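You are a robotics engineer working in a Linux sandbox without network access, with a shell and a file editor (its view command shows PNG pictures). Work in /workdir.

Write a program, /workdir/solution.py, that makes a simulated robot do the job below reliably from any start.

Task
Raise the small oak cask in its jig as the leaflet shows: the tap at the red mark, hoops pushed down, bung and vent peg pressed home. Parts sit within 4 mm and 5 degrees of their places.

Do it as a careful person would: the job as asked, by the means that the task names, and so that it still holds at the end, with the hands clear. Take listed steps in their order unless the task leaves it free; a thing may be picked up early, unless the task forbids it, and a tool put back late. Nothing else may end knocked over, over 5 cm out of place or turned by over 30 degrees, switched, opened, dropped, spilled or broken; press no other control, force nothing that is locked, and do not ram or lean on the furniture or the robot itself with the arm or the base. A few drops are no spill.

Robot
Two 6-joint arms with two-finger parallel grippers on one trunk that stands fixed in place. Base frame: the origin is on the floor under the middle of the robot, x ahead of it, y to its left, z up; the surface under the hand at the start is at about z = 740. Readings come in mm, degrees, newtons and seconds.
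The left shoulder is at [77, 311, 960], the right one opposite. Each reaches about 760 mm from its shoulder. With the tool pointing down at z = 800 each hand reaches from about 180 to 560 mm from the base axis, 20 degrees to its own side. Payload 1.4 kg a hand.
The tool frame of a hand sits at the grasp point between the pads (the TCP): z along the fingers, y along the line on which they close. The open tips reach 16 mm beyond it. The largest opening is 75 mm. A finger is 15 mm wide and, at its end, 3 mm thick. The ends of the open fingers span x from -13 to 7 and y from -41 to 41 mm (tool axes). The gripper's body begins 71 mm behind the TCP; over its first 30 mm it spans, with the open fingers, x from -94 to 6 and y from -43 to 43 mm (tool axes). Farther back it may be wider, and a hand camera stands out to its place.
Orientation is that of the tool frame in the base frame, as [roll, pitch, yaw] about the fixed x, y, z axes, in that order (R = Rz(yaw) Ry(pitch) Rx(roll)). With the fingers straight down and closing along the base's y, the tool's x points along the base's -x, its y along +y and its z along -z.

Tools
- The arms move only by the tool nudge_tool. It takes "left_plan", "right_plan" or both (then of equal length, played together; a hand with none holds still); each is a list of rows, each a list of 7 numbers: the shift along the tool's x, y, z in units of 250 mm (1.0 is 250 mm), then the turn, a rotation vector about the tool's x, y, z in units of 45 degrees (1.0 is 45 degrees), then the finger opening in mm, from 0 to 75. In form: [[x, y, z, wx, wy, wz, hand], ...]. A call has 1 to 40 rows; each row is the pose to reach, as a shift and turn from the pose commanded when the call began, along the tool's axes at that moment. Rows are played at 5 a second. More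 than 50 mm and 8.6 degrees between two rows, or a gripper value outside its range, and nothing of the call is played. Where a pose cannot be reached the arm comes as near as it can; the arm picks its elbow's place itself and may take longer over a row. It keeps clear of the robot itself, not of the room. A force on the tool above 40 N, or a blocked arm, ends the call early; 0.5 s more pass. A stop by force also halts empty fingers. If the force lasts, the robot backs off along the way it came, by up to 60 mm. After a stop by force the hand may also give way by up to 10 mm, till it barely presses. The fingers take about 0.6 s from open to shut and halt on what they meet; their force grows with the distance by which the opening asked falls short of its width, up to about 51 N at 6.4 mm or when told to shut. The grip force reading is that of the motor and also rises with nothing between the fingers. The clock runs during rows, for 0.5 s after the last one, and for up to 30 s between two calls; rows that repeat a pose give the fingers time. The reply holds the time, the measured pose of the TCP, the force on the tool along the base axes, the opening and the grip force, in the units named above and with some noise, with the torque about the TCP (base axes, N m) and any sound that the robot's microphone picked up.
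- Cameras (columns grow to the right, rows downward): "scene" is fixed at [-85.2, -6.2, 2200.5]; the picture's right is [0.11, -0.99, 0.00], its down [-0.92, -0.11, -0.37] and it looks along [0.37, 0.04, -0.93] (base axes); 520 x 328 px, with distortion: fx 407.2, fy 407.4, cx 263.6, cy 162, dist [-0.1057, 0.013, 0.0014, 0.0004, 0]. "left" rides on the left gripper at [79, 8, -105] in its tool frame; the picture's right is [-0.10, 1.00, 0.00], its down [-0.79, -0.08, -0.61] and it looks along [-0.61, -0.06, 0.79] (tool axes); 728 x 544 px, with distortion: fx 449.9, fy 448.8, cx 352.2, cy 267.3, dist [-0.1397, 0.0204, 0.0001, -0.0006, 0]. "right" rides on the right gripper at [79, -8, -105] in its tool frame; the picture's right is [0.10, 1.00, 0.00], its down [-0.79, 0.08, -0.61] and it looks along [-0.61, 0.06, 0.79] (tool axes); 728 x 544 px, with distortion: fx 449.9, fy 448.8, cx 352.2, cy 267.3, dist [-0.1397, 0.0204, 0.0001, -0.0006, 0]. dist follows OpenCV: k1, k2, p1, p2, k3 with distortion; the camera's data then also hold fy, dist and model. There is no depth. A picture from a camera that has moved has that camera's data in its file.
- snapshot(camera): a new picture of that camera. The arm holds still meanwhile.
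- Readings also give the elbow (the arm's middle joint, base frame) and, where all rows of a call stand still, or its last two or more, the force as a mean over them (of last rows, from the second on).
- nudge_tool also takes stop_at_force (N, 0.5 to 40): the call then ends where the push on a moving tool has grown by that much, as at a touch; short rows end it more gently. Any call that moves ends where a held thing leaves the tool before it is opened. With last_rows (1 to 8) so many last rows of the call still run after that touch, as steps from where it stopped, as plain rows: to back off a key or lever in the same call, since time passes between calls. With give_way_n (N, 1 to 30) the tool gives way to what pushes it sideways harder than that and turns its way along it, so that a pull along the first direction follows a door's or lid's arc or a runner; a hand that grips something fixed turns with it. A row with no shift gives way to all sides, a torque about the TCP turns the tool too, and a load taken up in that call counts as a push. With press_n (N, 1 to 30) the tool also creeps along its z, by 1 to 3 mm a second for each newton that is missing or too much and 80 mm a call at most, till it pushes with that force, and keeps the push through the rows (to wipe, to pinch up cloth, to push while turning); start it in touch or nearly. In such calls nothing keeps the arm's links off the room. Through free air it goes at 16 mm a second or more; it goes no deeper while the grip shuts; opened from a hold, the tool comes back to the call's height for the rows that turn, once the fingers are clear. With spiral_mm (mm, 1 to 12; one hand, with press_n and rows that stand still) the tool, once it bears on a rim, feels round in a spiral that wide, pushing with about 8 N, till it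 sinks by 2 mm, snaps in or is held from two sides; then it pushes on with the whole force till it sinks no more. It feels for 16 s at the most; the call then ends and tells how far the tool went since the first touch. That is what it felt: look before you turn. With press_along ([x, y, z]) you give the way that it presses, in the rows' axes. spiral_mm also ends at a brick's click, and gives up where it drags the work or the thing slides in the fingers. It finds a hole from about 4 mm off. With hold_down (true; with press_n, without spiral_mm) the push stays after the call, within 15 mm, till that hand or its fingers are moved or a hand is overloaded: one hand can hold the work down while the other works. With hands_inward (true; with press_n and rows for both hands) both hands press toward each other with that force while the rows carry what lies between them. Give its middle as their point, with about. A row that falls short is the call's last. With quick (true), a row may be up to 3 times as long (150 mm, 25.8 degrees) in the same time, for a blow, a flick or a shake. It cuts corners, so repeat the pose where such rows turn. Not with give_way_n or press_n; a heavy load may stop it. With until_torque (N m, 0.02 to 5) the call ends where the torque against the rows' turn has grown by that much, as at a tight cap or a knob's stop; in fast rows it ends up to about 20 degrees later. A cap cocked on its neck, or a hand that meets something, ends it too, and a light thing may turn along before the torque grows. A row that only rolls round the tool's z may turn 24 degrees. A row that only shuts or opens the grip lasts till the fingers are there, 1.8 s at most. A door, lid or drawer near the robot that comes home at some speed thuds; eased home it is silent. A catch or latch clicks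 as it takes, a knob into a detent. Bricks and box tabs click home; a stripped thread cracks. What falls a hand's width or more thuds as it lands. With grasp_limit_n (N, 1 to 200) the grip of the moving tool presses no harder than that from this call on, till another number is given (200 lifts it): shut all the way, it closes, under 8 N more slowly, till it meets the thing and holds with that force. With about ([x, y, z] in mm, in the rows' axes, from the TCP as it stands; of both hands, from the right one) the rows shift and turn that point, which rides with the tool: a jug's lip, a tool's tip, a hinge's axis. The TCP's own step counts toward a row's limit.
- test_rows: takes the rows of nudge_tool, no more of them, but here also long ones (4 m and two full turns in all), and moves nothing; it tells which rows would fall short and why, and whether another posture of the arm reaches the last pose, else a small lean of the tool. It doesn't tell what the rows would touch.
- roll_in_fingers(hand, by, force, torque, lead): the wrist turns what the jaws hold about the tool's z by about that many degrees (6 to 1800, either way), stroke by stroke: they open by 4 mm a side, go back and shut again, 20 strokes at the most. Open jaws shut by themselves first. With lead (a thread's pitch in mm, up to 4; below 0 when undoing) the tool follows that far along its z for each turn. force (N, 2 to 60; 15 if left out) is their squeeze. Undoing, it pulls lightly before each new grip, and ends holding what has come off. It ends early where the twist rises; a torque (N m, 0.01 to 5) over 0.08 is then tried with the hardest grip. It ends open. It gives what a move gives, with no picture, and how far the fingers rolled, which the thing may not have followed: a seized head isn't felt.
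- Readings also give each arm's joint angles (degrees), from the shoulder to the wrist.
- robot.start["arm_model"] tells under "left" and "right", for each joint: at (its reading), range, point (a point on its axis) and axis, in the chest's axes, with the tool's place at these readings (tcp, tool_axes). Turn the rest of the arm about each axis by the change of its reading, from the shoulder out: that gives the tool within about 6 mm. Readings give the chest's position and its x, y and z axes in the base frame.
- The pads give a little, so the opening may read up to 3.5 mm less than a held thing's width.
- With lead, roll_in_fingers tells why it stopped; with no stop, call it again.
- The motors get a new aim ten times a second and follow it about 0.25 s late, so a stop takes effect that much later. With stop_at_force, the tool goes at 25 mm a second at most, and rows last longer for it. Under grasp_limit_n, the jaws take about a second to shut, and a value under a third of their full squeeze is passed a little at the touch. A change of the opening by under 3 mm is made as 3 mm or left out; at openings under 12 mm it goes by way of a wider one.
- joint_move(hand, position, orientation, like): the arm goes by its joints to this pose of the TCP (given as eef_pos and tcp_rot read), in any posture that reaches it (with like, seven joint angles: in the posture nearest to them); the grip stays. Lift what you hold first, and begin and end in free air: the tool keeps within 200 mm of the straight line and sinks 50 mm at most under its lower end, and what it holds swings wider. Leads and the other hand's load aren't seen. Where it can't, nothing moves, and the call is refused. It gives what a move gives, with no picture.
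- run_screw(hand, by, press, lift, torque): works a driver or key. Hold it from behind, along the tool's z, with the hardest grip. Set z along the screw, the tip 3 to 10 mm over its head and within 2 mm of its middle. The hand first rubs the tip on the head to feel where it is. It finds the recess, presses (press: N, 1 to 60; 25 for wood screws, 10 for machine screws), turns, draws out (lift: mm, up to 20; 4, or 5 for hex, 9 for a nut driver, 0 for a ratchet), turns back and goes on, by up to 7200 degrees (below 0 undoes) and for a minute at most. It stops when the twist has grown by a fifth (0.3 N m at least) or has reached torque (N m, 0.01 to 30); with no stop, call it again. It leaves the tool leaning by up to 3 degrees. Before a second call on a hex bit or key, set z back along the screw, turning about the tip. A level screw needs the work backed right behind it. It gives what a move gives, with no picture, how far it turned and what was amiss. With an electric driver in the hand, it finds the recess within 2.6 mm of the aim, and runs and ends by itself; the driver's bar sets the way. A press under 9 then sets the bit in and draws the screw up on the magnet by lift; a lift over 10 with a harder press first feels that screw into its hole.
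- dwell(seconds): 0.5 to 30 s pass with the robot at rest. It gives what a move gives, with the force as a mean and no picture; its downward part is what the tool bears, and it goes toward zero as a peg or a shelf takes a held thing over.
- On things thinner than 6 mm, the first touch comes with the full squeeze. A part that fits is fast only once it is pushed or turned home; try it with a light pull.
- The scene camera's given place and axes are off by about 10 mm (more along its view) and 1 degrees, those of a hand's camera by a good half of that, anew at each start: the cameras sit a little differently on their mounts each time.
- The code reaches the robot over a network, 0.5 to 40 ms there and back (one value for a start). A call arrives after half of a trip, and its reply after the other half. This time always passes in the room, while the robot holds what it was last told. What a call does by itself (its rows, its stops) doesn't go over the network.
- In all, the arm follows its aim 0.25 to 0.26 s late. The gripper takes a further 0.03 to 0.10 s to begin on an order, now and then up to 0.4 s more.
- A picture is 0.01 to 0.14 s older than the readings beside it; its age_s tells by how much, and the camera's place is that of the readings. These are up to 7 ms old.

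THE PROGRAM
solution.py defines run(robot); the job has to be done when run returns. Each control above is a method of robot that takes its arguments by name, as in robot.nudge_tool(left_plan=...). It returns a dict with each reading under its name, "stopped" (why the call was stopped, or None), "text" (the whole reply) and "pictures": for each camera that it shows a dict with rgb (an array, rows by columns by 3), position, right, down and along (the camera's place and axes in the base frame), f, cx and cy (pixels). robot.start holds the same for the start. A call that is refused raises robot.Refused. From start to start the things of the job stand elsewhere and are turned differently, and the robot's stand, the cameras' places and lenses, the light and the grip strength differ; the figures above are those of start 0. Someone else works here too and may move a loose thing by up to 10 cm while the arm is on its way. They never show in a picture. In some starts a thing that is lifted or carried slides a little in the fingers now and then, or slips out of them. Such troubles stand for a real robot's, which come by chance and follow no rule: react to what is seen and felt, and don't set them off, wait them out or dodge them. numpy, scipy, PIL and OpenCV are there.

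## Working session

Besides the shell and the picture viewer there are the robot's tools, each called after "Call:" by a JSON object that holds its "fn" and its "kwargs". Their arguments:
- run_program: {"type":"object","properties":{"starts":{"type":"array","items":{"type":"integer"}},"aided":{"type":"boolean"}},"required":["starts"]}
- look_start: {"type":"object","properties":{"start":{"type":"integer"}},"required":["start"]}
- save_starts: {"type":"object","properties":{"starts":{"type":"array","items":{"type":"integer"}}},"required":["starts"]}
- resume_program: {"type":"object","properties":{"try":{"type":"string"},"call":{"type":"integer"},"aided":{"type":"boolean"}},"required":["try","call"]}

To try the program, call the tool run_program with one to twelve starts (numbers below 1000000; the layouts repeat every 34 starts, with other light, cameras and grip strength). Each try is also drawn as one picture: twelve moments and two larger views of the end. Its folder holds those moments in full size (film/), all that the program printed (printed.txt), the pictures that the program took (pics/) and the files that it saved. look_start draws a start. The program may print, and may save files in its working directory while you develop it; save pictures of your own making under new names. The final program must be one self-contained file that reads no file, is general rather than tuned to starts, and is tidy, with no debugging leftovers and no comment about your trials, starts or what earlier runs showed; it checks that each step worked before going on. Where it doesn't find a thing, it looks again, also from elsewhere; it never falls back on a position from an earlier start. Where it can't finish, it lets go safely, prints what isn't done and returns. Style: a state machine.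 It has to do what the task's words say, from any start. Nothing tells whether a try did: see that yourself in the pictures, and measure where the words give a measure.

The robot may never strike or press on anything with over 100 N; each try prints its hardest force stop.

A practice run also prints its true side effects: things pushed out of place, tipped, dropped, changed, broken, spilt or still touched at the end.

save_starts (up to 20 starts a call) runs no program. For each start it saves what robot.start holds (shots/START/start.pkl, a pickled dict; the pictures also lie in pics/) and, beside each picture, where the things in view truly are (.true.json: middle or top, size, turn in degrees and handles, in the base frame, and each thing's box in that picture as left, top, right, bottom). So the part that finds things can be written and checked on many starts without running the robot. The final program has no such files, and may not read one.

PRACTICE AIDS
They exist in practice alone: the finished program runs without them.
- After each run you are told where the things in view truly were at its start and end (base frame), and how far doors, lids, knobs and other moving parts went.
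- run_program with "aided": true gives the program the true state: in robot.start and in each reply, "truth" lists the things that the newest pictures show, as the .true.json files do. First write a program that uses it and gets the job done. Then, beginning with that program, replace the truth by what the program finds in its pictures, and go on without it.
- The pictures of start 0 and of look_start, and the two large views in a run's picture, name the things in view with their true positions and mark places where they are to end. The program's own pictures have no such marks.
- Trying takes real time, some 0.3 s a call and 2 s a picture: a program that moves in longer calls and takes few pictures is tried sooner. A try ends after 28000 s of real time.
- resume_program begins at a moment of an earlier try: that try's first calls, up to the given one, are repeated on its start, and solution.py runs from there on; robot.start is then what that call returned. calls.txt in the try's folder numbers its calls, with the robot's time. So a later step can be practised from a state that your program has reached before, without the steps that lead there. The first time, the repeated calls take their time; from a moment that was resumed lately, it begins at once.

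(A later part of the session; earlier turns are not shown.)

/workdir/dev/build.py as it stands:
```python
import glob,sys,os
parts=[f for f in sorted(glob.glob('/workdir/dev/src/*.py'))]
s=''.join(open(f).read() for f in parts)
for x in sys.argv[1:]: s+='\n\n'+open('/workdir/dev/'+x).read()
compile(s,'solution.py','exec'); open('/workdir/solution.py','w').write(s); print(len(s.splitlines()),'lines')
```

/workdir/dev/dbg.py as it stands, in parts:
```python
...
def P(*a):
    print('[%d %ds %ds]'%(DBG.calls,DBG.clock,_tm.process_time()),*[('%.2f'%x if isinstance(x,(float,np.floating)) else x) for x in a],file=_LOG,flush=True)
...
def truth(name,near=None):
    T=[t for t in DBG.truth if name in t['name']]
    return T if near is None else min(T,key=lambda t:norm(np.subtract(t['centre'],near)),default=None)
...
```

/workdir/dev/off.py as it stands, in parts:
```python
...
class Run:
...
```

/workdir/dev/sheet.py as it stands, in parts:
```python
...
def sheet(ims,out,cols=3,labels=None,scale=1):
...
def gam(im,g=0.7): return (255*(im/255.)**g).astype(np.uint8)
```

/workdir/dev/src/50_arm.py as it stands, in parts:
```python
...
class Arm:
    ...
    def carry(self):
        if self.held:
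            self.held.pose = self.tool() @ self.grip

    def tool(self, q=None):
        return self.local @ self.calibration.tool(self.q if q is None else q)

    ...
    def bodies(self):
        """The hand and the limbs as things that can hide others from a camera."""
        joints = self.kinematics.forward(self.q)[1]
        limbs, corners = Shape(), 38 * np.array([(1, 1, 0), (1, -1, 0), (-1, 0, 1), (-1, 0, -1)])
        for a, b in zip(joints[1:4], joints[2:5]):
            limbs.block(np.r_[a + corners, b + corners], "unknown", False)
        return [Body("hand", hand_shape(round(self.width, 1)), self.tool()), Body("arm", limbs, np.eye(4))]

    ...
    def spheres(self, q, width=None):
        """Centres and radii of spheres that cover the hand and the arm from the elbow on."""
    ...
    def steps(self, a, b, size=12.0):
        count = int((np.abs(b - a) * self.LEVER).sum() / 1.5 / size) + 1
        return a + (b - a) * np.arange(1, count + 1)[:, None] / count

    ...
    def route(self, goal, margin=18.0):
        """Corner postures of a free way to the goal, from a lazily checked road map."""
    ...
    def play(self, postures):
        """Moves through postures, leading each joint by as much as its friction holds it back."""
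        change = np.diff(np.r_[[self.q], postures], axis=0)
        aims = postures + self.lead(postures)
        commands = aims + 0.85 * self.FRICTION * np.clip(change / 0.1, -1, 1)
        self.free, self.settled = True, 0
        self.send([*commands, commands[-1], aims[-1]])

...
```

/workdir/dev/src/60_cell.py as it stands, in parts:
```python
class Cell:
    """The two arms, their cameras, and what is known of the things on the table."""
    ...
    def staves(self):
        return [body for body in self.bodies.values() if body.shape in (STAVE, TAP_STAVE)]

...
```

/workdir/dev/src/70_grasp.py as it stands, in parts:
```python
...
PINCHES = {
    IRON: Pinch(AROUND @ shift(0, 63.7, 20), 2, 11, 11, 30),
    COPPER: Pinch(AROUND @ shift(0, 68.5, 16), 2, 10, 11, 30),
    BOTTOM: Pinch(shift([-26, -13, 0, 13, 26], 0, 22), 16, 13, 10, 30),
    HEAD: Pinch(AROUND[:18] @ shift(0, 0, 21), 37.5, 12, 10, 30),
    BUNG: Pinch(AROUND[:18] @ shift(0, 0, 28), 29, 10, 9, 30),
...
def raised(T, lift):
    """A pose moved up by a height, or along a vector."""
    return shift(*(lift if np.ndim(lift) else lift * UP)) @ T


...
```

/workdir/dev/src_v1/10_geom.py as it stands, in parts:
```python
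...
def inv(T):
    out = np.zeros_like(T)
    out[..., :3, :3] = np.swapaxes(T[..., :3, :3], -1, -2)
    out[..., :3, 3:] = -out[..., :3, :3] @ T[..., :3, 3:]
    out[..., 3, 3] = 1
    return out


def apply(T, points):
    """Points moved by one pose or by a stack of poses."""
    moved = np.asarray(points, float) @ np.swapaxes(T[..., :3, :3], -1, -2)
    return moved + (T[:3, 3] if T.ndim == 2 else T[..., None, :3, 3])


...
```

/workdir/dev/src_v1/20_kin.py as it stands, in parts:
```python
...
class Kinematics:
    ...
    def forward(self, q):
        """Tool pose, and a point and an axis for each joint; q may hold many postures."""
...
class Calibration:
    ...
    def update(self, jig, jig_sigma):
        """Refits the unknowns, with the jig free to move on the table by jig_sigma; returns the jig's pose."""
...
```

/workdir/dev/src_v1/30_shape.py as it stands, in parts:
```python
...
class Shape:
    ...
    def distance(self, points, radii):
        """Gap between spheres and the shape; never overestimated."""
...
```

```bash
cd /workdir; cat dev/sheet.py dev/off.py dev/show.py; sed -n 170,210p runs/022_start0/calls.txt | cut -c1-200; ls runs/022_start0/pics | grep png | tail -22 | tr '\n' ' '
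```

```text
import pickle,cv2,numpy as np,sys
def sheet(ims,out,cols=3,labels=None,scale=1):
    ims=[np.ascontiguousarray(i) for i in ims]
    if scale!=1: ims=[cv2.resize(i,None,fx=scale,fy=scale,interpolation=cv2.INTER_CUBIC if scale>1 else cv2.INTER_AREA) for i in ims]
    H=max(i.shape[0] for i in ims); W=max(i.shape[1] for i in ims)
    S=np.zeros((H*((len(ims)+cols-1)//cols),W*cols,3),np.uint8)
    for k,i in enumerate(ims):
        if labels: cv2.putText(i,str(labels[k]),(4,16),0,0.55,(0,255,255),1,cv2.LINE_AA)
        S[k//cols*H:k//cols*H+i.shape[0],k%cols*W:k%cols*W+i.shape[1]]=i
    cv2.imwrite(out,S)
def gam(im,g=0.7): return (255*(im/255.)**g).astype(np.uint8)
from core import *
import glob,os,json,re
SH={k:v for k,v in list(globals().items()) if isinstance(v,Shape)}
def unsh(s):
    if isinstance(s,str): return SH[s]
    o=Shape(); o.planes,o.kinds,o.tubes,o.edges=s[1:5]; o._cover(s[5]); return o
class Run:
    def __init__(s,name):
        s.dir=glob.glob('/workdir/runs/%s*'%name)[0] if not os.path.isdir('/workdir/runs/'+name) else '/workdir/runs/'+name
        s.fits,s.log=pickle.load(open(s.dir+'/fits.pkl','rb'))[:2]
        s.files=sorted([f for f in glob.glob(s.dir+'/pics/*.png') if not os.path.basename(f).startswith('000')],key=lambda f:int(os.path.basename(f).split('_')[0]))
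        s.snaps=[int(l.split()[0]) for l in open(s.dir+'/calls.txt') if 'snapshot' in l]
        ks=[v[0]['k'] for r in s.fits for v in r['views'] if 'k' in v[0]]; s.skip=len(s.files)-1-max(ks) if ks and 'RESUME' in open(s.dir+('/log.txt' if os.path.exists(s.dir+'/log.txt') else '/printed.txt')).read(300) else 0
        s.start=int(s.dir.split('start')[-1].split('_')[0])
    def rgb(s,meta):
        n,c=meta['id'].split('_'); n=int(n)
        f=s.dir+'/pics/000_%s.png'%c if n==0 else s.files[meta['k']+s.skip if 'k' in meta else s.snaps.index(n)]
        return cv2.imread(f)[:,:,::-1].copy()
    def view(s,meta,at,hand): 
        v=View(dict(meta,rgb=s.rgb(meta)),at,hand); v.meta=meta; return v
    def survey(s):
        V,jig,cal=s.log[0]; st=pickle.load(open('/workdir/shots/%d/start.pkl'%(s.start%34),'rb')); cell=Cell(SimpleNamespace(start=st))
        for h,a in cell.arms.items(): a.calibration.values,a.calibration.sightings,a.calibration.mounts=cal[h]
        cell.add('jig',JIG,jig); out=[]
        for meta,at,hand,q,bl in V:
            v=s.view(meta,at,hand); v.q=q; v.fingers=hand_shape(75); v.blockers=[Body(n,unsh(x),p) for n,x,p in bl]; v.cover(cell.own_hand(v)); out.append(v)
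        return cell,out
    def show(s,k,scale=1,crop=None,after=True):
        r=s.fits[k]; B=[Body(n,unsh(x),p1 if after else p0) for n,x,p0,p1 in r['B']]; out=[]
        for (meta,at,hand,sc),at1 in zip(r['views'],r['after']):
            v=s.view(meta,at1 if after else at,hand); im=overlay(v,[B[i] for i in r['bodies']],[B[i] for i in sc],scale,crop)
            cv2.putText(im:=np.ascontiguousarray(im),'#%d %s'%(k,meta['id']),(4,34),0,0.55,(0,255,255),1,cv2.LINE_AA); out.append(im)
        return out
from off import *
r=Run(sys.argv[1]); ks=[]
for a in sys.argv[2:]:
    if a.startswith('-'): continue
    ks+=list(range(int(a.split(':')[0]),int(a.split(':')[1]))) if ':' in a else [int(a)]
o=dict(a[1:].split('=') for a in sys.argv[2:] if a.startswith('-'))
sc=float(o.get('s',1)); crop=tuple(map(int,o['c'].split(','))) if 'c' in o else None
ims=[im[:int(440*sc)] if not crop else im for k in ks for im in r.show(k,sc,crop,not o.get('b'))]
sheet(ims,'/workdir/pics/a.png',int(o.get('n',2)),None,float(o.get('z',1)))
170 350.9 s dwell
171 350.9 s snapshot
172 352.5 s dwell
173 361.9 s nudge_tool
174 366.5 s nudge_tool
175 367.6 s dwell
176 367.6 s snapshot
177 371.6 s nudge_tool
178 372.6 s dwell
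179 372.6 s snapshot
180 377.1 s nudge_tool
181 378.9 s nudge_tool
182 380.8 s nudge_tool
183 382.2 s nudge_tool
184 386.1 s nudge_tool
185 394.3 s nudge_tool
186 395.3 s dwell
187 395.4 s snapshot
188 398.9 s nudge_tool
189 400.0 s dwell
190 400.0 s snapshot
191 403.6 s nudge_tool
192 404.6 s dwell
193 404.7 s snapshot
194 411.9 s nudge_tool
195 412.9 s dwell
196 413.0 s snapshot
197 415.2 s nudge_tool
198 416.2 s nudge_tool
199 418.3 s nudge_tool
200 419.6 s nudge_tool
201 420.7 s dwell
202 420.7 s snapshot
203 422.2 s dwell
204 432.6 s nudge_tool
205 435.8 s nudge_tool
206 436.9 s dwell
207 436.9 s snapshot
208 438.6 s nudge_tool
209 440.3 s nudge_tool
210 441.9 s nudge_tool
154_left.png 161_left.png 165_left.png 169_left.png 178_right.png 182_right.png 186_right.png 189_right.png 192_right.png 195_right.png 199_right.png 205_right.png 211_left.png 214_left.png 223_right.png 226_right.png 230_right.png 233_right.png 239_right.png 245_left.png 250_left.png 255_left.png 
```

```bash
cd /workdir/dev; python - <<'E'
from sheet import *
d='/workdir/runs/022_start0/'
ims=[cv2.imread(d+f) for f in ('film/10_362s.png','film/11_452s.png','pics/214_left.png','pics/223_right.png','pics/239_right.png','pics/245_left.png')]
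print([i.shape for i in ims])
sheet([gam(i) for i in ims],'/workdir/pics/a.png',3,['362','452','214','223','239','245'],0.8)
E
```

```text
[(400, 640, 3), (400, 640, 3), (544, 728, 3), (544, 728, 3), (544, 728, 3), (544, 728, 3)]
```

View /workdir/pics/a.png

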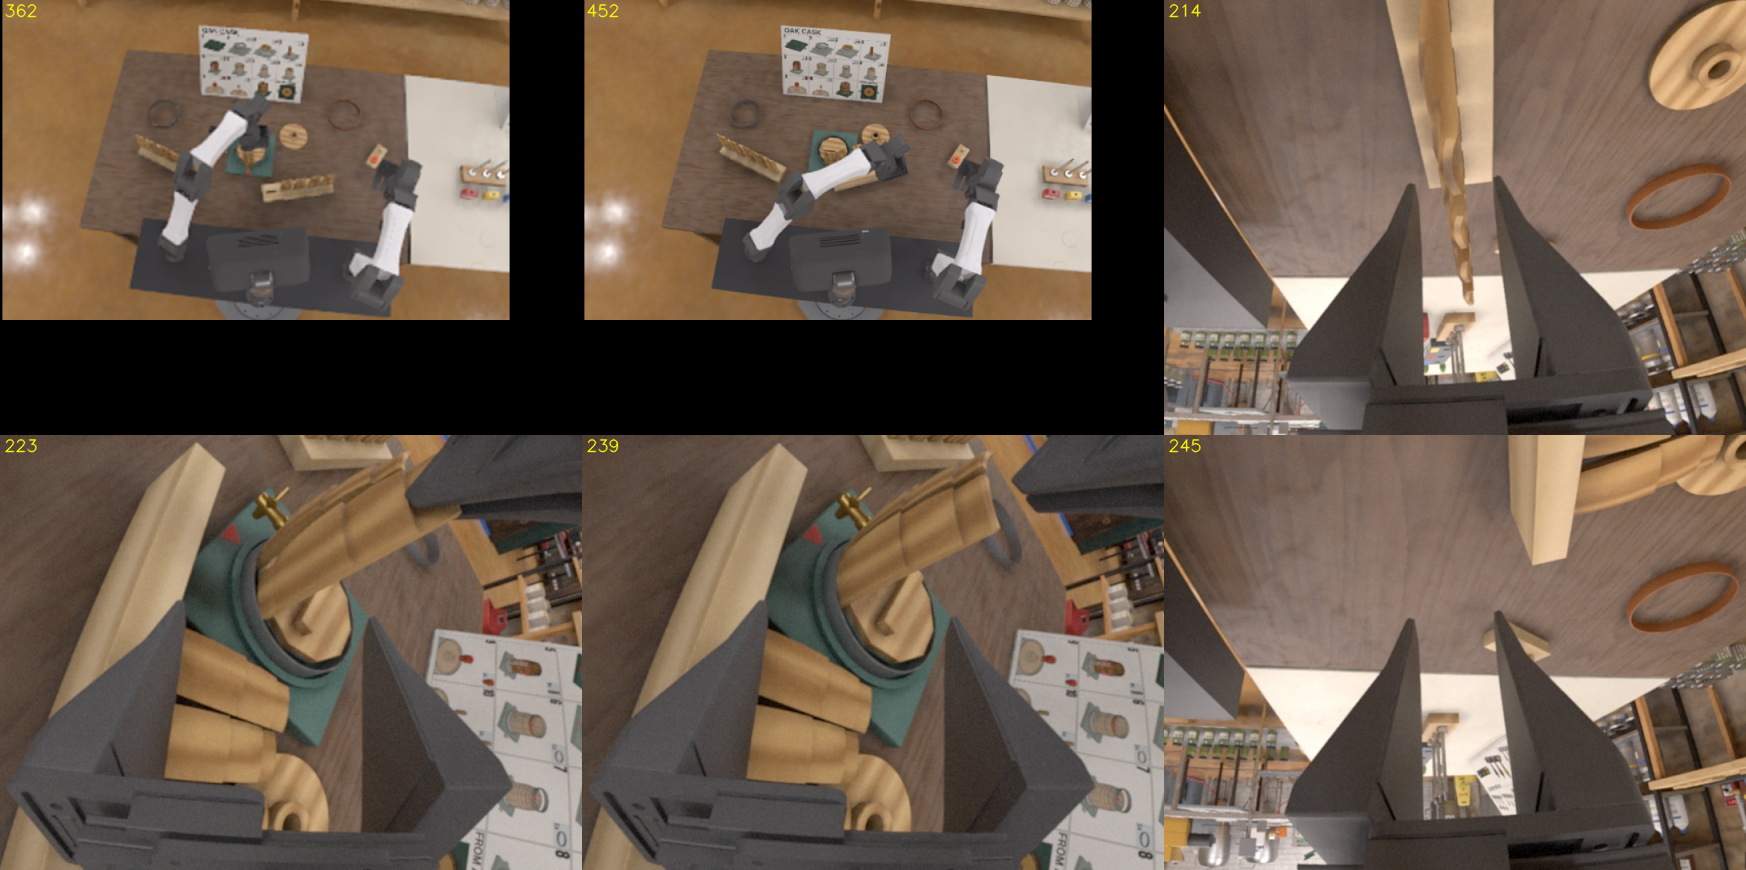

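```bash
cd /workdir/dev; cat core.py; cat > ck.py <<'E'
from off import *
import io
def load(run,n):
    G={k:v for k,v in vars(sys.modules['core']).items()}
    class U(pickle.Unpickler):
        def persistent_load(s,k): return SimpleNamespace(start=None) if k=='ROBOT' else (list(PINCHES.values())[int(k[3:])] if k.startswith('PIN') else G[k])
        def find_class(s,m,n): return G[n] if m=='<run_path>' else super().find_class(m,n)
    return U(io.BytesIO(pickle.load(open(f'/workdir/runs/{run}/ckpt_{n:04d}.pkl','rb'))[2])).load()
E
cat > t16.py <<'E'
from ck import *
r=Run('022_start0'); cell=load('022_start0',172)
L,R=cell.arms['left'],cell.arms['right']
pl=[e for e in r.log if e[0]=='play']
for e in pl[-12:]: print(e[1],e[2][-1],e[3]-e[2][-1],e[5])
print('R.q',R.q)
E
python t16.py
```

```text
"""dev: load the source parts into this namespace"""
import glob as _g, os as _o, pickle, sys, time
for _f in sorted(_g.glob('/workdir/dev/src/*.py')):
    if not _o.path.basename(_f).startswith('99'): exec(compile(open(_f).read(),_f,'exec'))
np.set_printoptions(precision=2,suppress=True,linewidth=220)
sys.path.insert(0,'/workdir/dev')
from sheet import sheet, gam
def overlay(view,bodies,scene,scale=1,crop=None,g=0.7,meas=True):
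    im=gam(view.rgb[:,:,::-1],g); im=cv2.resize(im,None,fx=scale,fy=scale,interpolation=cv2.INTER_CUBIC); P=[]
    for b in bodies:
        e=expect(view,b,scene)
        if len(e.points)<2: continue
        measure(e,5); w=shares(e.offset,e.strength,1.2).sum(1); P.append(e.pixels)
        for p,ww,f in zip(e.pixels,w,e.firm):
            c=((0,255,0) if f else (255,200,0)) if ww>0.5 else ((255,0,255) if f else (0,0,255))
            cv2.circle(im,tuple((((p+0.5)*scale-0.5)*16).round().astype(int)),int(12*max(1,scale/2)),c,-1,cv2.LINE_AA,4)
    if crop and P:
        c=(np.concatenate(P).min(0)+np.concatenate(P).max(0))/2*scale
        x0=int(np.clip(c[0]-crop[0]/2,0,max(0,im.shape[1]-crop[0]))); y0=int(np.clip(c[1]-crop[1]/2,0,max(0,im.shape[0]-crop[1])))
        im=im[y0:y0+crop[1],x0:x0+crop[0]]
    return im
left [-51.72  31.02  62.71  67.09   6.64  20.37] [-0.04  0.21 -0.02  0.24 -0.09  0.17] None
left [-51.75  32.82  61.98  67.29   6.8   22.72] [ 0.03  0.32  0.99 -1.23  0.19  0.04] first rack stave 1
left [-33.73  34.86  56.33  70.13   7.08  18.93] [-0.02  0.    0.15 -0.13  0.29  0.21] first rack stave 1
right [ 10.96  48.53  78.03  47.72 -66.32  57.23] [ 0.03 -0.5   0.17 -0.71  0.31  0.05] None
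left [-29.55  35.51  53.36  74.52  11.96  20.32] [ 0.03  0.06  0.15 -0.52  0.02 -0.01] None
right [-18. -25. 112.  55.   0.   0.] [ 0.32 -0.34 -0.46 -0.19 -0.01  0.48] None
left [-53.37  38.28  52.01  65.5    7.71  18.18] [ 0.24 -0.2   0.23 -0.12  0.27 -0.04] None
left [-53.17  38.33  46.18  71.28   7.93  18.12] [ 0.03 -0.08 -0.09 -0.23  0.08  0.06] None
left [-53.37  38.28  52.01  65.5    7.71  18.18] [ 0.16 -0.13 -0.52  0.5   0.09 -0.03] None
left [-53.25  38.69  44.94  72.09   7.75  18.12] [ 0.07 -0.28  0.14 -0.28  0.01  0.09] None
left [-53.37  38.28  52.01  65.5    7.71  18.18] [ 0.02 -0.11  0.09  0.14 -0.06 -0.11] None
left [-53.35  38.27  46.26  71.38   7.65  18.06] [ 0.16 -0.08  0.3  -0.52  0.06  0.1 ] None
R.q [ 17.69  51.38  71.56  46.72 -65.98  61.8 ]
```

```bash
cd /workdir/dev; cat > t16.py <<'E'
from ck import *
r=Run('022_start0'); cell=load('022_start0',172)
L,R=cell.arms['left'],cell.arms['right']
L.local=R.local=np.eye(4)
s=cell.bodies['first rack stave 1']
L.q=np.array([-51.72,33.1,63,66.1,7,22.8]); L.width=10;L.opening=0; L.held=s; L.grip=inv(L.tool())@raised(s.pose,36); L.q=np.array([-33.73,34.86,56.33,70.13,7.08,18.93]); L.carry()
R.q=np.array([-18.,-25,112,55,0,0]); goal=np.array([10.96,48.53,78.03,47.72,-66.32,57.23])
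C=R.route(goal); print(np.array(C)); last=R.q
for c in C:
    for q in R.steps(last,c,25):
        p,rad=R.spheres(q); best=(1e9,)
        for b in cell.bodies.values():
            if 'first rack' not in b.name: continue
            d=b.shape.distance(apply(inv(b.pose),p),rad)
            if d.min()<best[0]: best=(round(d.min(),1),b.name,d.argmin(),len(rad),apply(inv(R.tool(q)),p[d.argmin()]).round(),rad[d.argmin()])
        if best[0]<60: print(q.round(),R.tool(q)[:3,3].round(),best)
    last=c
print(R.kinematics.forward(goal)[1]); print([apply(b.pose,[58,0,150]) for b in cell.staves() if 'first' in b.name])
E
python t16.py
```

```text
[[ 10.96  48.53  78.03  47.72 -66.32  57.23]]
[ -7.   4.  99.  52. -26.  23.] [ 408. -253.  956.] (np.float64(56.2), 'first rack stave 4', np.int64(1), 129, array([  6., -39.,  15.]), np.float64(1.3))
[ -6.   6.  98.  52. -28.  24.] [ 412. -244.  953.] (np.float64(46.3), 'first rack stave 4', np.int64(1), 129, array([  6., -39.,  15.]), np.float64(1.3))
[ -5.   8.  97.  52. -30.  26.] [ 415. -235.  950.] (np.float64(37.0), 'first rack stave 4', np.int64(1), 129, array([  6., -39.,  15.]), np.float64(1.3))
[ -4.  10.  96.  52. -31.  27.] [ 419. -225.  948.] (np.float64(29.2), 'first rack stave 4', np.int64(1), 129, array([  6., -39.,  15.]), np.float64(1.3))
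[ -4.  12.  95.  51. -33.  29.] [ 421. -216.  945.] (np.float64(23.9), 'first rack stave 4', np.int64(1), 129, array([  6., -39.,  15.]), np.float64(1.3))
[ -3.  14.  94.  51. -35.  30.] [ 424. -207.  942.] (np.float64(22.8), 'first rack stave 4', np.int64(1), 129, array([  6., -39.,  15.]), np.float64(1.3))
[ -2.  16.  93.  51. -37.  32.] [ 426. -198.  939.] (np.float64(23.6), 'first rack stave 4', np.int64(15), 129, array([  5., -40.,   4.]), np.float64(2.112122905027933))
[ -1.  18.  92.  51. -38.  33.] [ 429. -189.  936.] (np.float64(24.8), 'first rack stave 4', np.int64(25), 129, array([  4., -40.,  -3.]), np.float64(2.6869832402234635))
[ -0.  20.  91.  51. -40.  35.] [ 430. -180.  933.] (np.float64(25.3), 'first rack stave 4', np.int64(47), 129, array([  2., -42., -19.]), np.float64(4.901016260162601))
[  0.  21.  91.  50. -42.  36.] [ 432. -171.  929.] (np.float64(24.3), 'first rack stave 4', np.int64(59), 129, array([ -1., -45., -31.]), np.float64(7.6571138211382115))
[  1.  23.  90.  50. -44.  38.] [ 433. -162.  926.] (np.float64(24.0), 'first rack stave 4', np.int64(59), 129, array([ -1., -45., -31.]), np.float64(7.6571138211382115))
[  2.  25.  89.  50. -45.  39.] [ 435. -154.  923.] (np.float64(22.8), 'first rack stave 4', np.int64(69), 129, array([ -3., -48., -45.]), np.float64(10.188461538461539))
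[  3.  27.  88.  50. -47.  41.] [ 435. -145.  920.] (np.float64(22.4), 'first rack stave 4', np.int64(69), 129, array([ -3., -48., -45.]), np.float64(10.188461538461539))
[  3.  29.  87.  50. -49.  42.] [ 436. -137.  916.] (np.float64(21.4), 'first rack stave 4', np.int64(79), 129, array([ -5., -49., -58.]), np.float64(11.85))
[  4.  31.  86.  49. -51.  44.] [ 437. -129.  913.] (np.float64(21.2), 'first rack stave 4', np.int64(79), 129, array([ -5., -49., -58.]), np.float64(11.85))
[  5.  33.  85.  49. -52.  45.] [ 437. -121.  909.] (np.float64(21.6), 'first rack stave 4', np.int64(79), 129, array([ -5., -49., -58.]), np.float64(11.85))
[  6.  35.  84.  49. -54.  47.] [ 437. -113.  906.] (np.float64(22.7), 'first rack stave 4', np.int64(79), 129, array([ -5., -49., -58.]), np.float64(11.85))
[  6.  37.  83.  49. -56.  48.] [ 437. -105.  902.] (np.float64(24.2), 'first rack stave 4', np.int64(79), 129, array([ -5., -49., -58.]), np.float64(11.85))
[  7.  39.  82.  49. -58.  50.] [437. -98. 898.] (np.float64(26.3), 'first rack stave 3', np.int64(79), 129, array([ -5., -49., -58.]), np.float64(11.85))
[  8.  41.  82.  48. -59.  51.] [436. -90. 894.] (np.float64(27.6), 'first rack stave 3', np.int64(79), 129, array([ -5., -49., -58.]), np.float64(11.85))
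[  9.  43.  81.  48. -61.  53.] [435. -83. 890.] (np.float64(28.9), 'first rack stave 3', np.int64(79), 129, array([ -5., -49., -58.]), np.float64(11.85))
[  9.  45.  80.  48. -63.  54.] [434. -76. 886.] (np.float64(29.9), 'first rack stave 3', np.int64(79), 129, array([ -5., -49., -58.]), np.float64(11.85))
[ 10.  47.  79.  48. -65.  56.] [433. -70. 882.] (np.float64(30.8), 'first rack stave 3', np.int64(79), 129, array([ -5., -49., -58.]), np.float64(11.85))
[ 11.  49.  78.  48. -66.  57.] [432. -63. 877.] (np.float64(31.3), 'first rack stave 3', np.int64(79), 129, array([ -5., -49., -58.]), np.float64(11.85))
[[  60.   -300.1   959.9 ]
 [  79.62 -296.3   959.9 ]
 [ 273.81 -258.7  1134.71]
 [ 472.72 -220.17  984.46]
 [ 479.96 -218.77  910.85]
 [ 479.96 -218.77  910.85]]
[array([431.46,  87.21, 906.97]), array([439.03,  35.92, 951.44]), array([ 349.4 , -107.97,  895.8 ]), array([ 364.17, -157.83,  895.82]), array([ 378.94, -207.69,  895.84])]
```

```bash
cd /workdir; cat runs/022_start0/printed.txt | head; grep -il -E "someone|moved by|disturb" runs/*/*.txt | head; cat > dev/exp8.py <<'E'
@guarded
def run(robot):
    def tell(tag):
        r=robot.snapshot(camera='scene'); P(tag,[(t['centre'],t.get('tilt')) for t in truth('stave') if t['centre'][1]<0], r.get('right_eef_pos'))
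    tell('after left travel')
    st=_pk.load(open('/workdir/shots/0/start.pkl','rb')); st.update({k:v for k,v in robot.start.items() if k!='pictures'}); robot.start=st
    cell=Cell(robot); R=cell.arms['right']; P(R.q); R.command=np.array([-18.,-25,112,55,0,0])+R.sag
    goal=np.array([10.96,48.53,78.03,47.72,-66.32,57.23]); way=R.q+(goal-R.q)*np.linspace(0,1,41)[1:,None]
    for a,b in ((0,16),(16,20),(20,24),(24,28),(28,32),(32,40)):
        R.play(way[a:b]); P(R.q-way[b-1]); tell(b); robot.snapshot(camera='right')
E
cd dev; python build.py dbg.py exp8.py
```

```text
CRASH Lost('the first rack stave 2 is not where it was')
1978 lines
```

Call:
{"fn": "resume_program", "kwargs": {"try": "022_start0", "call": 184, "aided": true}}

```text
start 0: the program ran to its end; ended at 400 s after 19 calls; force stops 0; side effects: stave holder right tipped; stave is still touched; stave is still touched; picture: runs/023_start0/film.png
truly, at the start (base frame, mm): tap stave middle [304.0, -11.0, 821.0], turned -73.0 degrees; oak stave middle [332.0, -57.0, 821.0], turned -73.0 degrees; oak stave middle [347.0, -106.0, 821.0], turned -73.0 degrees; oak stave middle [361.0, -156.0, 821.0], turned -73.0 degrees; oak stave middle [376.0, -206.0, 821.0], turned -73.0 degrees; oak stave middle [452.0, 502.0, 821.0], turned -110.0 degrees; oak stave middle [434.0, 454.0, 821.0], turned -110.0 degrees; oak stave middle [417.0, 404.0, 821.0], turned -110.0 degrees; oak stave middle [398.0, 356.0, 821.0], turned -110.0 degrees; oak stave middle [379.0, 307.0, 821.0], turned -110.0 degrees; iron hoop middle [601.0, 271.0, 750.0], turned -75.0 degrees; iron hoop middle [625.0, 475.0, 750.0], turned -108.0 degrees; copper hoop middle [702.0, -276.0, 748.0], turned -114.0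 degrees; cask bottom middle [641.0, 84.0, 751.0], turned -83.0 degrees; cask head middle [581.0, -72.0, 750.0], turned -94.0 degrees; rubber bung middle [505.0, -397.0, 761.0], turned -121.0 degrees
truly, at the end (base frame, mm): tap stave middle [414.0, 93.0, 830.0], turned -90.0 degrees; oak stave middle [440.0, 37.0, 858.0], turned -55.0 degrees; oak stave middle [428.0, -30.0, 822.0], turned -64.0 degrees; oak stave middle [449.0, -71.0, 823.0], turned -60.0 degrees; oak stave middle [469.0, -111.0, 823.0], turned -55.0 degrees; oak stave middle [452.0, 502.0, 821.0], turned -110.0 degrees; oak stave middle [434.0, 454.0, 821.0], turned -110.0 degrees; oak stave middle [417.0, 404.0, 821.0], turned -110.0 degrees; oak stave middle [398.0, 356.0, 821.0], turned -110.0 degrees; oak stave middle [379.0, 307.0, 821.0], turned -110.0 degrees; iron hoop middle [489.0, 90.0, 765.0], turned -91.0 degrees; iron hoop middle [625.0, 475.0, 750.0], turned -108.0 degrees; copper hoop middle [702.0, -276.0, 748.0], turned -114.0 degrees; cask bottom middle [490.0, 90.0, 780.0], turned -90.0 degrees; cask head middle [581.0, -72.0, 750.0], turned -94.0 degrees; stave holder middle [388.0, -50.0, 772.0], turned -65.0 degrees
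```

```bash
cd /workdir; cat runs/023_start0/log.txt | cut -c1-300; ls runs/023_start0/pics | tail -28 | grep png | tr '\n' ' '
```

```text
[1 0s 0s] after left travel [([384.0, -79.0, 821.0], 0), ([400.0, -128.0, 821.0], 0), ([415.0, -178.0, 821.0], 1)] None
[1 0s 0s] [-17.9 -25.6 111.9  54.6   0.    0.1]
[2 390s 0s] [-0.  -0.1  0.4  0.1  0.2 -0.1]
[3 390s 0s] 16 [([384.0, -79.0, 821.0], 0), ([400.0, -128.0, 821.0], 0), ([415.0, -178.0, 821.0], 1)] None
[5 392s 0s] [-0.1 -0.1  0.2  0.2  0.2 -0.2]
[6 392s 0s] 20 [([384.0, -79.0, 821.0], 0), ([400.0, -128.0, 821.0], 0), ([415.0, -178.0, 821.0], 1)] None
[8 394s 0s] [-0.1 -0.  -0.1  0.1  0.2 -0.2]
[9 394s 0s] 24 [([384.0, -79.0, 821.0], 0), ([400.0, -128.0, 821.0], 0), ([415.0, -178.0, 821.0], 1)] None
[11 395s 0s] [-0.1 -0.3  0.   0.5 -0.5 -0.3]
[12 395s 0s] 28 [([389.0, -77.0, 823.0], 5), ([403.0, -125.0, 824.0], 3), ([421.0, -165.0, 825.0], 11)] None
[14 397s 0s] [-0.6 -1.4 -0.1  0.4 -1.6  0.9]
[15 397s 0s] 32 [([394.0, -69.0, 825.0], 9), ([405.0, -112.0, 827.0], 9), ([428.0, -154.0, 826.0], 16), ([388.0, -72.0, 757.0], 7)] None
[17 400s 1s] [-0.5 -0.3 -0.7 -0.3  0.1 -0.4]
[18 400s 1s] 40 [([428.0, -30.0, 822.0], 45), ([449.0, -71.0, 823.0], 46), ([469.0, -111.0, 823.0], 48), ([388.0, -50.0, 772.0], 43)] None
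222_scene.png 224_scene.png 225_right.png 227_scene.png 228_right.png 230_scene.png 231_right.png 233_scene.png 234_right.png 236_scene.png 237_right.png 239_scene.png 240_right.png 
```

```bash
cd /workdir/runs; for s in 1 2 5 9 13 14; do echo "== $s"; grep -E "MOVE|guide|press|picked .*stave|offset .*stave|TROUBLE|watch" 022_start$s/log.txt | sed -E 's/^\[[0-9]+ [0-9]+s [0-9]+s\] +//; s/(first|second) rack stave [0-9]//; s/ q \[.*//; s/ F \[.*//; s/ +/ /g' | awk '/^offset/{o=$0; if(p){print "   " o; p=0}; next} /^guide|^press/{if(!g){print "   pre " o}; g=1; print " " $0; p=1; next} /^MOVE/{g=0} {print}' | cut -c1-90 | paste -sd' ' | sed 's/MOVE/\nMOVE/g; s/  */ /g; s/offset/o/g' | cut -c1-520; done
```

```text
== 1
 pre press 2.50 -> [-1.7 0. 0.8] [ 0. 0.2 -0.1] press 2.50 -> [-1.2 -0.3 0.8] [ 0.2 0.4 -0.3] press 2.50 -> [-0.9 -0.6 0.8] [ 0.1 0.3 -0.1] press 2.50 -> [0.3 0.3 0.7] [-0.1 -0. 0.1] 
MOVE None -> 0 left 0 lean 25.00 picked left w 10.30 watch from [-186.9 -42.3 112.5] o [-4.9 10.2 29.9] [ 4.8 3.3 -0.1] pre o [ 3. -0.3 26.2] [ 0.2 0.2 -0.2] guide [ 1.6 -0.2 4.3] w 10.30 o [0.3 0.3 0.6] [-0.1 0. -0. ] 
MOVE None -> 9 left 0 lean 5.00 picked left w 7.60 watch from [-200. -94.1 113. ] pre o [ 5.7 1.6 25.7] [0.1 0.1 0.1] guide [1.6 0.2 4.8] w 7.60 o [1.8 4.7 0.9] [ 0.9 -0.5 -0.5] guide [2.7 3.1 5.4] w 7.60 o [2.2 1.8 0.9] [ 0.7 -0.5 1.5] guide [3.4 2.9 5.6] w 7.60 o [2.6 2.6 1. ] [ 1. -0.1 -0. ] guide [3.5 4. 5.8] w 7.60 o [2.9 2.7 1. ] [ 0.4 -0.3 0.6] guide [4.1 4.1 5.4] w 7.60 o [2.7 3.2 1.2] [ 1.1 -0.1 -0.4] 
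MOVE None -> 1 left 0 lean 35.00 picked left w 10.30 watch from [-140.6 -147.1 118.5] pre o [ 4.8 0.3 26.7] [-0. -0.6 1.2] guide [-2.8 19.8 25.8] w 10.60 o [-3.3 12.4 22.9] [2.5 0.1 0.2] guide [-4. 14.8 21.1] w 10.60 o [-2.2 4.5 22.3] [ 2.4 -0.2 0.3] guide [-5.4 15.5 20.9] w 10.60 o [-2.6 12.4 21.5] [ 2.7 -0. 0.4] guide [-5.2 15. 19.9] w 10.60 o [-4.4 3.8 21.5] [1.9 0.8 0.6] guide [-5.9 15.3 20.1] w 10.60 o [-8.6 12.8 21.8] [3.2 0.9 0.2] TROUBLE the has not gone into the groove watch from [-140.6 -147.4 119.4] guid
== 2
 pre press 2.50 -> [-1.8 -0.9 0. ] [ 0.1 0.2 -0.2] press 2.50 -> [0.3 0.9 0.5] [ 0.1 0. -0.2] 
MOVE None -> 0 left 0 lean 35.00 picked left w 7.80 watch from [-185.7 -40.5 64.1] o [ 5. 1.9 26.8] [ 0.1 -0.2 -0.3] pre o [ 2.9 -0.3 28.6] [-0. 0.5 0.5] guide [-1.2 0.6 3.3] w 7.80 o [-1.8 -1. 1. ] [-0.5 -0.1 -0.2] 
MOVE None -> 3 left 0 lean 50.00 picked left w 10.50 watch from [ -32. -255.7 72.6] pre o [ 4.1 -1.9 22.6] [-0.5 0.2 -0.4] guide [4.8 0.6 3.1] w 10.50 o [2.6 0.1 1.4] [ 0.2 -0.5 0.1] 
MOVE 3 -> 4 right 0 lean 50.00 picked right w 7.80 watch from [-90. 137.7 121. ] pre o [ 5.2 -1. 28.6] [ 0.1 -0.3 -0.1] guide [ 6.2 17.2 25.4] w 7.80 o [ 6.4 12.7 23.5] [ 1.7 -1.2 -0.1] guide [ 3.6 12.7 21.7] w 7.80 o [ 1.5 -1.7 23.9] [ 0.5 -0.5 0. ] press 4 -> [-1.3 -6.6 -8.7] [-1.3 0.5 -0.7] o [-1.7 -5.5 16.4] [-1.4 0.3 -1.1] guide [1.1 1.8 5.9] w 7.80 o [-0.9 4.1 5.8] [ 0.5 0.1 -0.1] guide [1.1 5.3 8.9] w 7.80 o [0. 2.1 5.3] [ 1.2 -0. 0.1] TROUBLE the has not gone into the groove watch from [-91.3 137.8 120.1] g
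MOVE 4 -> 5 left 1 lean 40.00
== 5
 pre press 2.50 -> [-2. -0.8 -1.4] [-0.3 0.6 -0.3] press 2.50 -> [0.8 0.6 0.5] [ 0. 0.2 -0.1] 
MOVE None -> 0 left 0 lean 30.00 picked left w 10.90 watch from [-187.8 -43. 111.9] o [-4.8 1.5 33.4] [1.1 3.6 0.3] pre o [ 4.5 0.6 26.8] [ 0.1 0.2 -0.5] guide [2.9 1.4 4.6] w 10.90 o [1. 0.4 0.9] [-0.1 -0.3 -0.3] 
MOVE None -> 5 left 0 lean 20.00 picked left w 10.40 watch from [-137.8 -97.7 185.4] pre o [ 5.6 0.8 27.6] [ 0.1 0.2 -0. ] guide [ 1.4 -0.3 4.7] w 10.10 o [0.4 0.7 0.6] [-0.1 0.1 0.3] 
MOVE None -> 2 right 0 lean 20.00 picked right w 8.10 watch from [-62.8 224.2 191.3] pre o [ 2.8 0.6 29.2] [0. 0.2 0.2] guide [3.2 0.3 4.3] w 8.10 o [ 0.3 -1. 0.5] [-0. -0.3 -0.4] 
MOVE 2 -> 4 right 0 lean 40.00 picked right w 7.80 TROUBLE the has slipped out of the fingers
== 9
 pre press 2.50 -> [-1.8 0.1 -0.8] [-0.1 0.4 -0. ] press 2.50 -> [-0.6 0.5 0.7] [-0. 0.1 -0.1] 
MOVE None -> 0 right 0 lean 35.00 picked right w 10.20 watch from [-187.6 95.9 142.2] o [-4.3 1.3 28.4] [-0.2 2.1 -2.7] pre o [ 3.5 1. 28. ] [0.6 0.4 0.1] guide [-0.1 -6.4 20.2] w 10.20 o [-0.7 -7.5 18.6] [-3.3 0.2 -0.6] guide [1.1 0.5 0.3] w 10.20 o [ 0.9 3.6 -0.6] [-0.8 0.1 0. ] guide [ 2.1 -0.2 4.8] w 10.20 o [ 1.7 -2. 0. ] [ 0.1 -0. -0.3] guide [ 2.1 -1.2 5.4] w 10.20 o [ 1.9 -0.3 0.9] [-0.4 -0.6 -0.2] 
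MOVE None -> 2 left 0 lean 20.00 picked left w 10.20 watch from [-163.1 -61.1 109.5] pre o [ 4. -0.8 24.1] [-0.2 0.3 -1. ] guide [1.8 3.9 4. ] w 10.20 o [1. 1.3 0.7] [ 0.1 -0.7 0.6] guide [3.1 5.1 5.9] w 10.20 o [1. 2. 0.9] [0.2 0.1 0.3] guide [1.5 4.6 5.6] w 10.20 o [1. 2.1 1.1] [ 0.5 -0.2 0.2] guide [2. 3.8 6. ] w 10.20 o [1.2 1.6 1. ] [ 0.3 -0.5 0. ] guide [2.8 3.5 5.9] w 10.20 o [1.2 1.9 1.2] [ 0.6 -0.1 0.3] 
MOVE 2 -> 4 right 0 lean 45.00 picked right w 7.50 watch from [-92.2 137.8 119.4] pre o [ 3.6 -0.5 28.3] [-0.1 -0.2 -0. ] guide [1.9 4. 4.9] w 7.50 o [ 0.2 3. -0.1] [ 0.4 -0.1 0.2] guide [0.9 4.6 4.7] w 7.50 o [0.4 1.6 0.1] [ 0.5 -0.1 0.2] guide [2.4 4.4 5.2] w 7.50 o [ 0.8 3.1 -0. ] [ 0.6 -0.1 -0.1] guide [1.2 6. 4.8] w 7.50 o [ 0.5 3.3 -0.4] [ 0.5 0. -0. ] guide [1.4 4.2 4.8] w 7.50 o [ 0.5 1.3 -0.2] [ 0.5 -0.1 0.2] 
MOVE None -> 3 right 0 lean 30.00 picked right w 10.20 watch from [-101. 152.2 105.2] pre o [ 4.5 -0.7 23.9] [-0.3 0.1 -0.2] guide [-4.3 14.9 26.4] w 10.20 o [-6.3 8.2 19.4] [ 2.3 0.1 -0.3] guide [-3.3 12. 19.2] w 10.20 o [-5.4 3.1 18.3] [ 1. 0.3 -1.1] guide [-3.1 12.2 17.7] w 10.20 o [-3. 4.7 18.1] [ 1.2 -0.2 -0.3] guide [-5.3 12.1 17. ] w 10.20 o [-6.2 5.6 17.1] [ 1.1 0.7 -1.2] guide [-4.3 13. 17.2] w 10.20 o [-4.8 7.9 17.3] [ 2.4 0.7 -0.9] TROUBLE the has not gone into the groove watch from [-99. 150.7 108.9] gu
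MOVE None -> 2 right 0 lean 15.00 picked right w 9.90 watch from [-226.9 90.7 70.2] pre o [ 3.2 1. 28.5] [ 0.3 0.3 -0.7] guide [1.4 2. 5.1] w 7.80 o [-0.3 1.1 1.4] [ 0.4 -0. -0.3] 
MOVE None -> 1 left 0 lean 20.00 picked left w 7.50 watch from [-167.6 -98. 88.7] pre o [ 4.6 1.3 27.3] [ 0.1 -0.3 0. ] guide [1.7 2.5 5.1] w 7.50 o [-0.2 2.1 1.5] [0.4 0. 0.6] guide [0.1 3.3 5.9] w 7.50 o [0.3 2. 1.4] [ 0.4 -0. 0.1] guide [0.9 3.1 6. ] w 7.50 o [0.8 1.3 1.7] [ 0.8 -0.3 0. ] guide [2. 2.3 6.4] w 7.50 o [0.8 1. 1.7] [ 0.5 -0.5 0.1] 
MOVE None -> 5 left 0 lean 45.00 picked left w 7.50 watch from [ 75.9 -201.7 69.3] TROUBLE the left arm cannot follow a straight way watch from [ 75.6 -202.2 72.2] TROUBLE the left arm cannot follow a straight way watch from [ 75.5 -201.8 73.7] TROUBLE the left arm cannot follow a straight way
== 13
 pre press 2.50 -> [-1.5 0.4 0.3] [ 0.1 0.4 -0.2] press 2.50 -> [-1.3 0.1 0.4] [-0.1 0.1 0. ] 
MOVE None -> 0 left 0 lean 10.00 picked left w 10.10 watch from [ -34.6 -187.3 158.7] o [-2.4 2.1 32.9] [ 1.2 3.6 -1.3] pre o [ 3.8 0.5 28.1] [-0.1 0.2 -0.2] guide [1.7 0.4 4.5] w 10.50 o [0. 0.7 0.9] [0.2 0.1 0.1] 
MOVE None -> 9 right 0 lean 35.00 picked right w 10.10 watch from [-178.2 168.4 67.7] pre o [ 4.3 0.3 25.7] [-0.1 0.1 0.2] guide [4. 0.5 8.8] w 10.10 o [ 1.9 -0.9 4.3] [-0.5 -0.1 0.3] press 4 -> [ 3.5 6. -4.1] [ 1.2 -0.4 0.1] o [2.4 4.5 1.1] [ 0.6 -0.1 -0. ] guide [ 2.9 -2.3 6.1] w 10.10 o [ 2.4 -3.7 0.8] [-0.2 -0.5 0.1] guide [ 2.6 -4.8 5.7] w 10.10 o [ 1.8 -0.6 0.9] [-0.1 -0.1 0.4] 
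MOVE None -> 1 left 0 lean 15.00 picked left w 10.10 watch from [ -61.3 -196. 147.2] pre o [ 4.3 0.4 26.5] [-0.1 0.2 0.1] guide [ 2.8 -0.1 4.4] w 10.10 o [0.8 1. 0.7] [ 1. -1. 0.1] 
MOVE None -> 2 left 0 lean 25.00 picked left w 10.10 watch from [ -98.8 -181.9 147.7] pre o [ 4.7 0.5 28.5] [0.1 0.4 0.1] guide [ 6.9 17.6 24.8] w 10.10 o [ 1.3 7.4 22.2] [-1. 0.1 -1.9] guide [1.8 2.9 2.1] w 10.10 o [2.1 3.2 2.7] [ 2.6 -0.7 1.8] guide [2.1 3.3 6. ] w 10.10 o [1.7 1.1 1.5] [ 0.9 -0.6 0.5] 
MOVE None -> 3 right 0 lean 30.00 picked right w 10.10 watch from [-60.7 147.5 148.9] pre o [ 4.7 0.9 27.3] [ 0.3 -0.5 -0.3] guide [-0.4 18.1 23. ] w 10.10 o [-4.2 9.3 17.3] [-0.1 0.5 -1.8] guide [-3.1 12.7 17.6] w 10.10 o [-6.9 2. 17.7] [ 0. 1.1 -1.1] press 4 -> [ 1.6 -0.4 -0.6] [-0.1 -0.5 -0. ] o [-7.5 0.4 18.3] [-0.3 0.5 -0.2] press 4 -> [ 0.1 -0.5 -0.2] [-0.1 -0.1 -0.1] o [-9.5 0.6 20.1] [0.3 0.8 0.1] press 4 -> [ 2.2 -1.2 0.3] [-0.2 -0.2 -0.2] o [-9.4 -1.4 20.2] [0. 0.5 0.9] TROUBLE the has not gone into the g
MOVE None -> 4 right 0 lean 40.00 picked right w 10.10 watch from [-73.1 142.2 148.8] TROUBLE the right arm cannot follow a straight way watch from [-61.8 147. 163.9] TROUBLE the right arm cannot follow a straight way watch from [ 10.1 250.2 76.5] TROUBLE the right arm cannot follow a straight way
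== 14
 pre press 2.50 -> [0.8 0.5 0.1] [0.2 0. 0. ] press 2.50 -> [-0.3 0.3 -0.3] [0.1 0.3 0. ] press 2.50 -> [-0.7 -0.5 0.9] [-0.2 0.3 0.1] press 2.50 -> [-0.6 -1.2 5.3] [-0.2 0.1 0.1] press 2.50 -> [-1.2 -0.6 5.8] [-0.2 0.2 0.1] press 2.50 -> [-1.7 -2.6 5.7] [-0.5 0.4 -0. ] 
MOVE None -> 0 left 0 lean 20.00 picked left w 7.80 watch from [-230.6 -53.4 89.2] o [ 5.7 -0.4 29.8] [ 0.6 -0.2 0.3] pre o [ 4.8 0.2 27. ] [ 0.3 -0.2 -0.3] guide [ 0.5 -0.9 5.2] w 7.80 o [-1.5 -0.5 1.2] [0.3 0.3 0.1] 
MOVE None -> 8 left 0 lean 10.00 picked left w 9.90 watch from [-276.9 -115.9 92.1] pre o [ 2.7 0.1 27. ] [-0.4 0.2 -0.4] guide [0.6 2.5 5.5] w 7.80 o [0.6 2.7 1.5] [ 0. 0. -1.1] guide [2.2 4. 5.9] w 7.80 o [1.2 2.5 0.9] [ 0.3 -0.4 -1. ] guide [1.7 4.4 5.8] w 7.80 o [-0.4 3.4 1. ] [ 0.1 -0.1 -0.7] guide [1.1 5.5 5.6] w 7.80 o [-0.8 4.1 0.7] [ 0.3 0.1 -0.6] guide [0.9 6.6 5.4] w 7.80 o [-1.3 4.9 0.8] [ 0.4 0.6 -1.1] TROUBLE the has not gone into the groove watch from [-276.4 -114.1 93.2] guide [0.6 7. 9. ] w 7.80 o 
```

```bash
cd /workdir/dev; cat > t17.py <<'E'
from off import *
from collections import defaultdict
D=defaultdict(list)
for d in sorted(glob.glob('/workdir/runs/%s_*'%sys.argv[1])):
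    F=pickle.load(open(d+'/fits.pkl','rb'))[0]
    for r in F:
        if r['by'] not in ('observe','locate'): continue
        k=r['loose'][0][0][0]
        if k[0]=='b':
            res=r['res'][r['bodies'].index(k[1])]; b=r['B'][k[1]]
            D[b[1],'table' if b[2][2,3]<750 else 'up'].append((res['share'],res['overall'],res['count']))
        else:
            res=r['res'][0]; D['anchor',r['B'][r['bodies'][0]][1]].append((res['share'],res['overall'],res['count']))
for k,v in D.items():
    v=np.array(v); print(k,len(v),*[np.percentile(v[:,i],[2,10,25,50,90]) for i in range(3)])
E
python t17.py 022
```

```text
('IRON', 'table') 14 [0.9  0.92 0.93 0.94 0.95] [0.91 0.92 0.93 0.94 0.94] [57.86 68.7  77.   80.5  88.  ]
('anchor', 'JIG') 317 [0.1  0.74 0.88 0.93 0.97] [0.18 0.69 0.79 0.89 0.94] [ 1.6 12.  31.  63.  96. ]
('IRON', 'up') 40 [0.   0.53 0.66 0.77 0.88] [0.32 0.61 0.73 0.8  0.87] [ 8.68 34.   49.   62.   75.2 ]
('BOTTOM', 'table') 29 [0.92 0.93 0.94 0.95 0.96] [0.88 0.89 0.9  0.91 0.93] [33.12 37.6  43.   53.   57.  ]
('BOTTOM', 'up') 41 [0.36 0.73 0.86 0.92 0.95] [0.56 0.76 0.88 0.9  0.92] [ 8. 24. 33. 41. 48.]
('anchor', 'RACK') 51 [0.   0.   0.64 0.95 0.98] [0.   0.   0.64 0.95 0.98] [ 0.  0. 18. 41. 64.]
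('TAP_STAVE', 'table') 14 [0.37 0.74 0.79 0.82 0.93] [0.55 0.66 0.67 0.69 0.72] [12.52 14.6  17.   19.5  36.4 ]
('TAP_STAVE', 'up') 36 [0.8  0.82 0.85 0.88 0.95] [0.69 0.71 0.73 0.78 0.85] [22.7 32.5 48.  56.5 73. ]
('STAVE', 'table') 38 [0.   0.35 0.76 0.83 0.9 ] [0.12 0.45 0.61 0.66 0.75] [ 4.44 10.   13.25 21.   36.  ]
('STAVE', 'up') 206 [0.   0.42 0.62 0.85 0.95] [0.   0.45 0.71 0.8  0.91] [ 0.   7.  25.5 48.  82. ]
```

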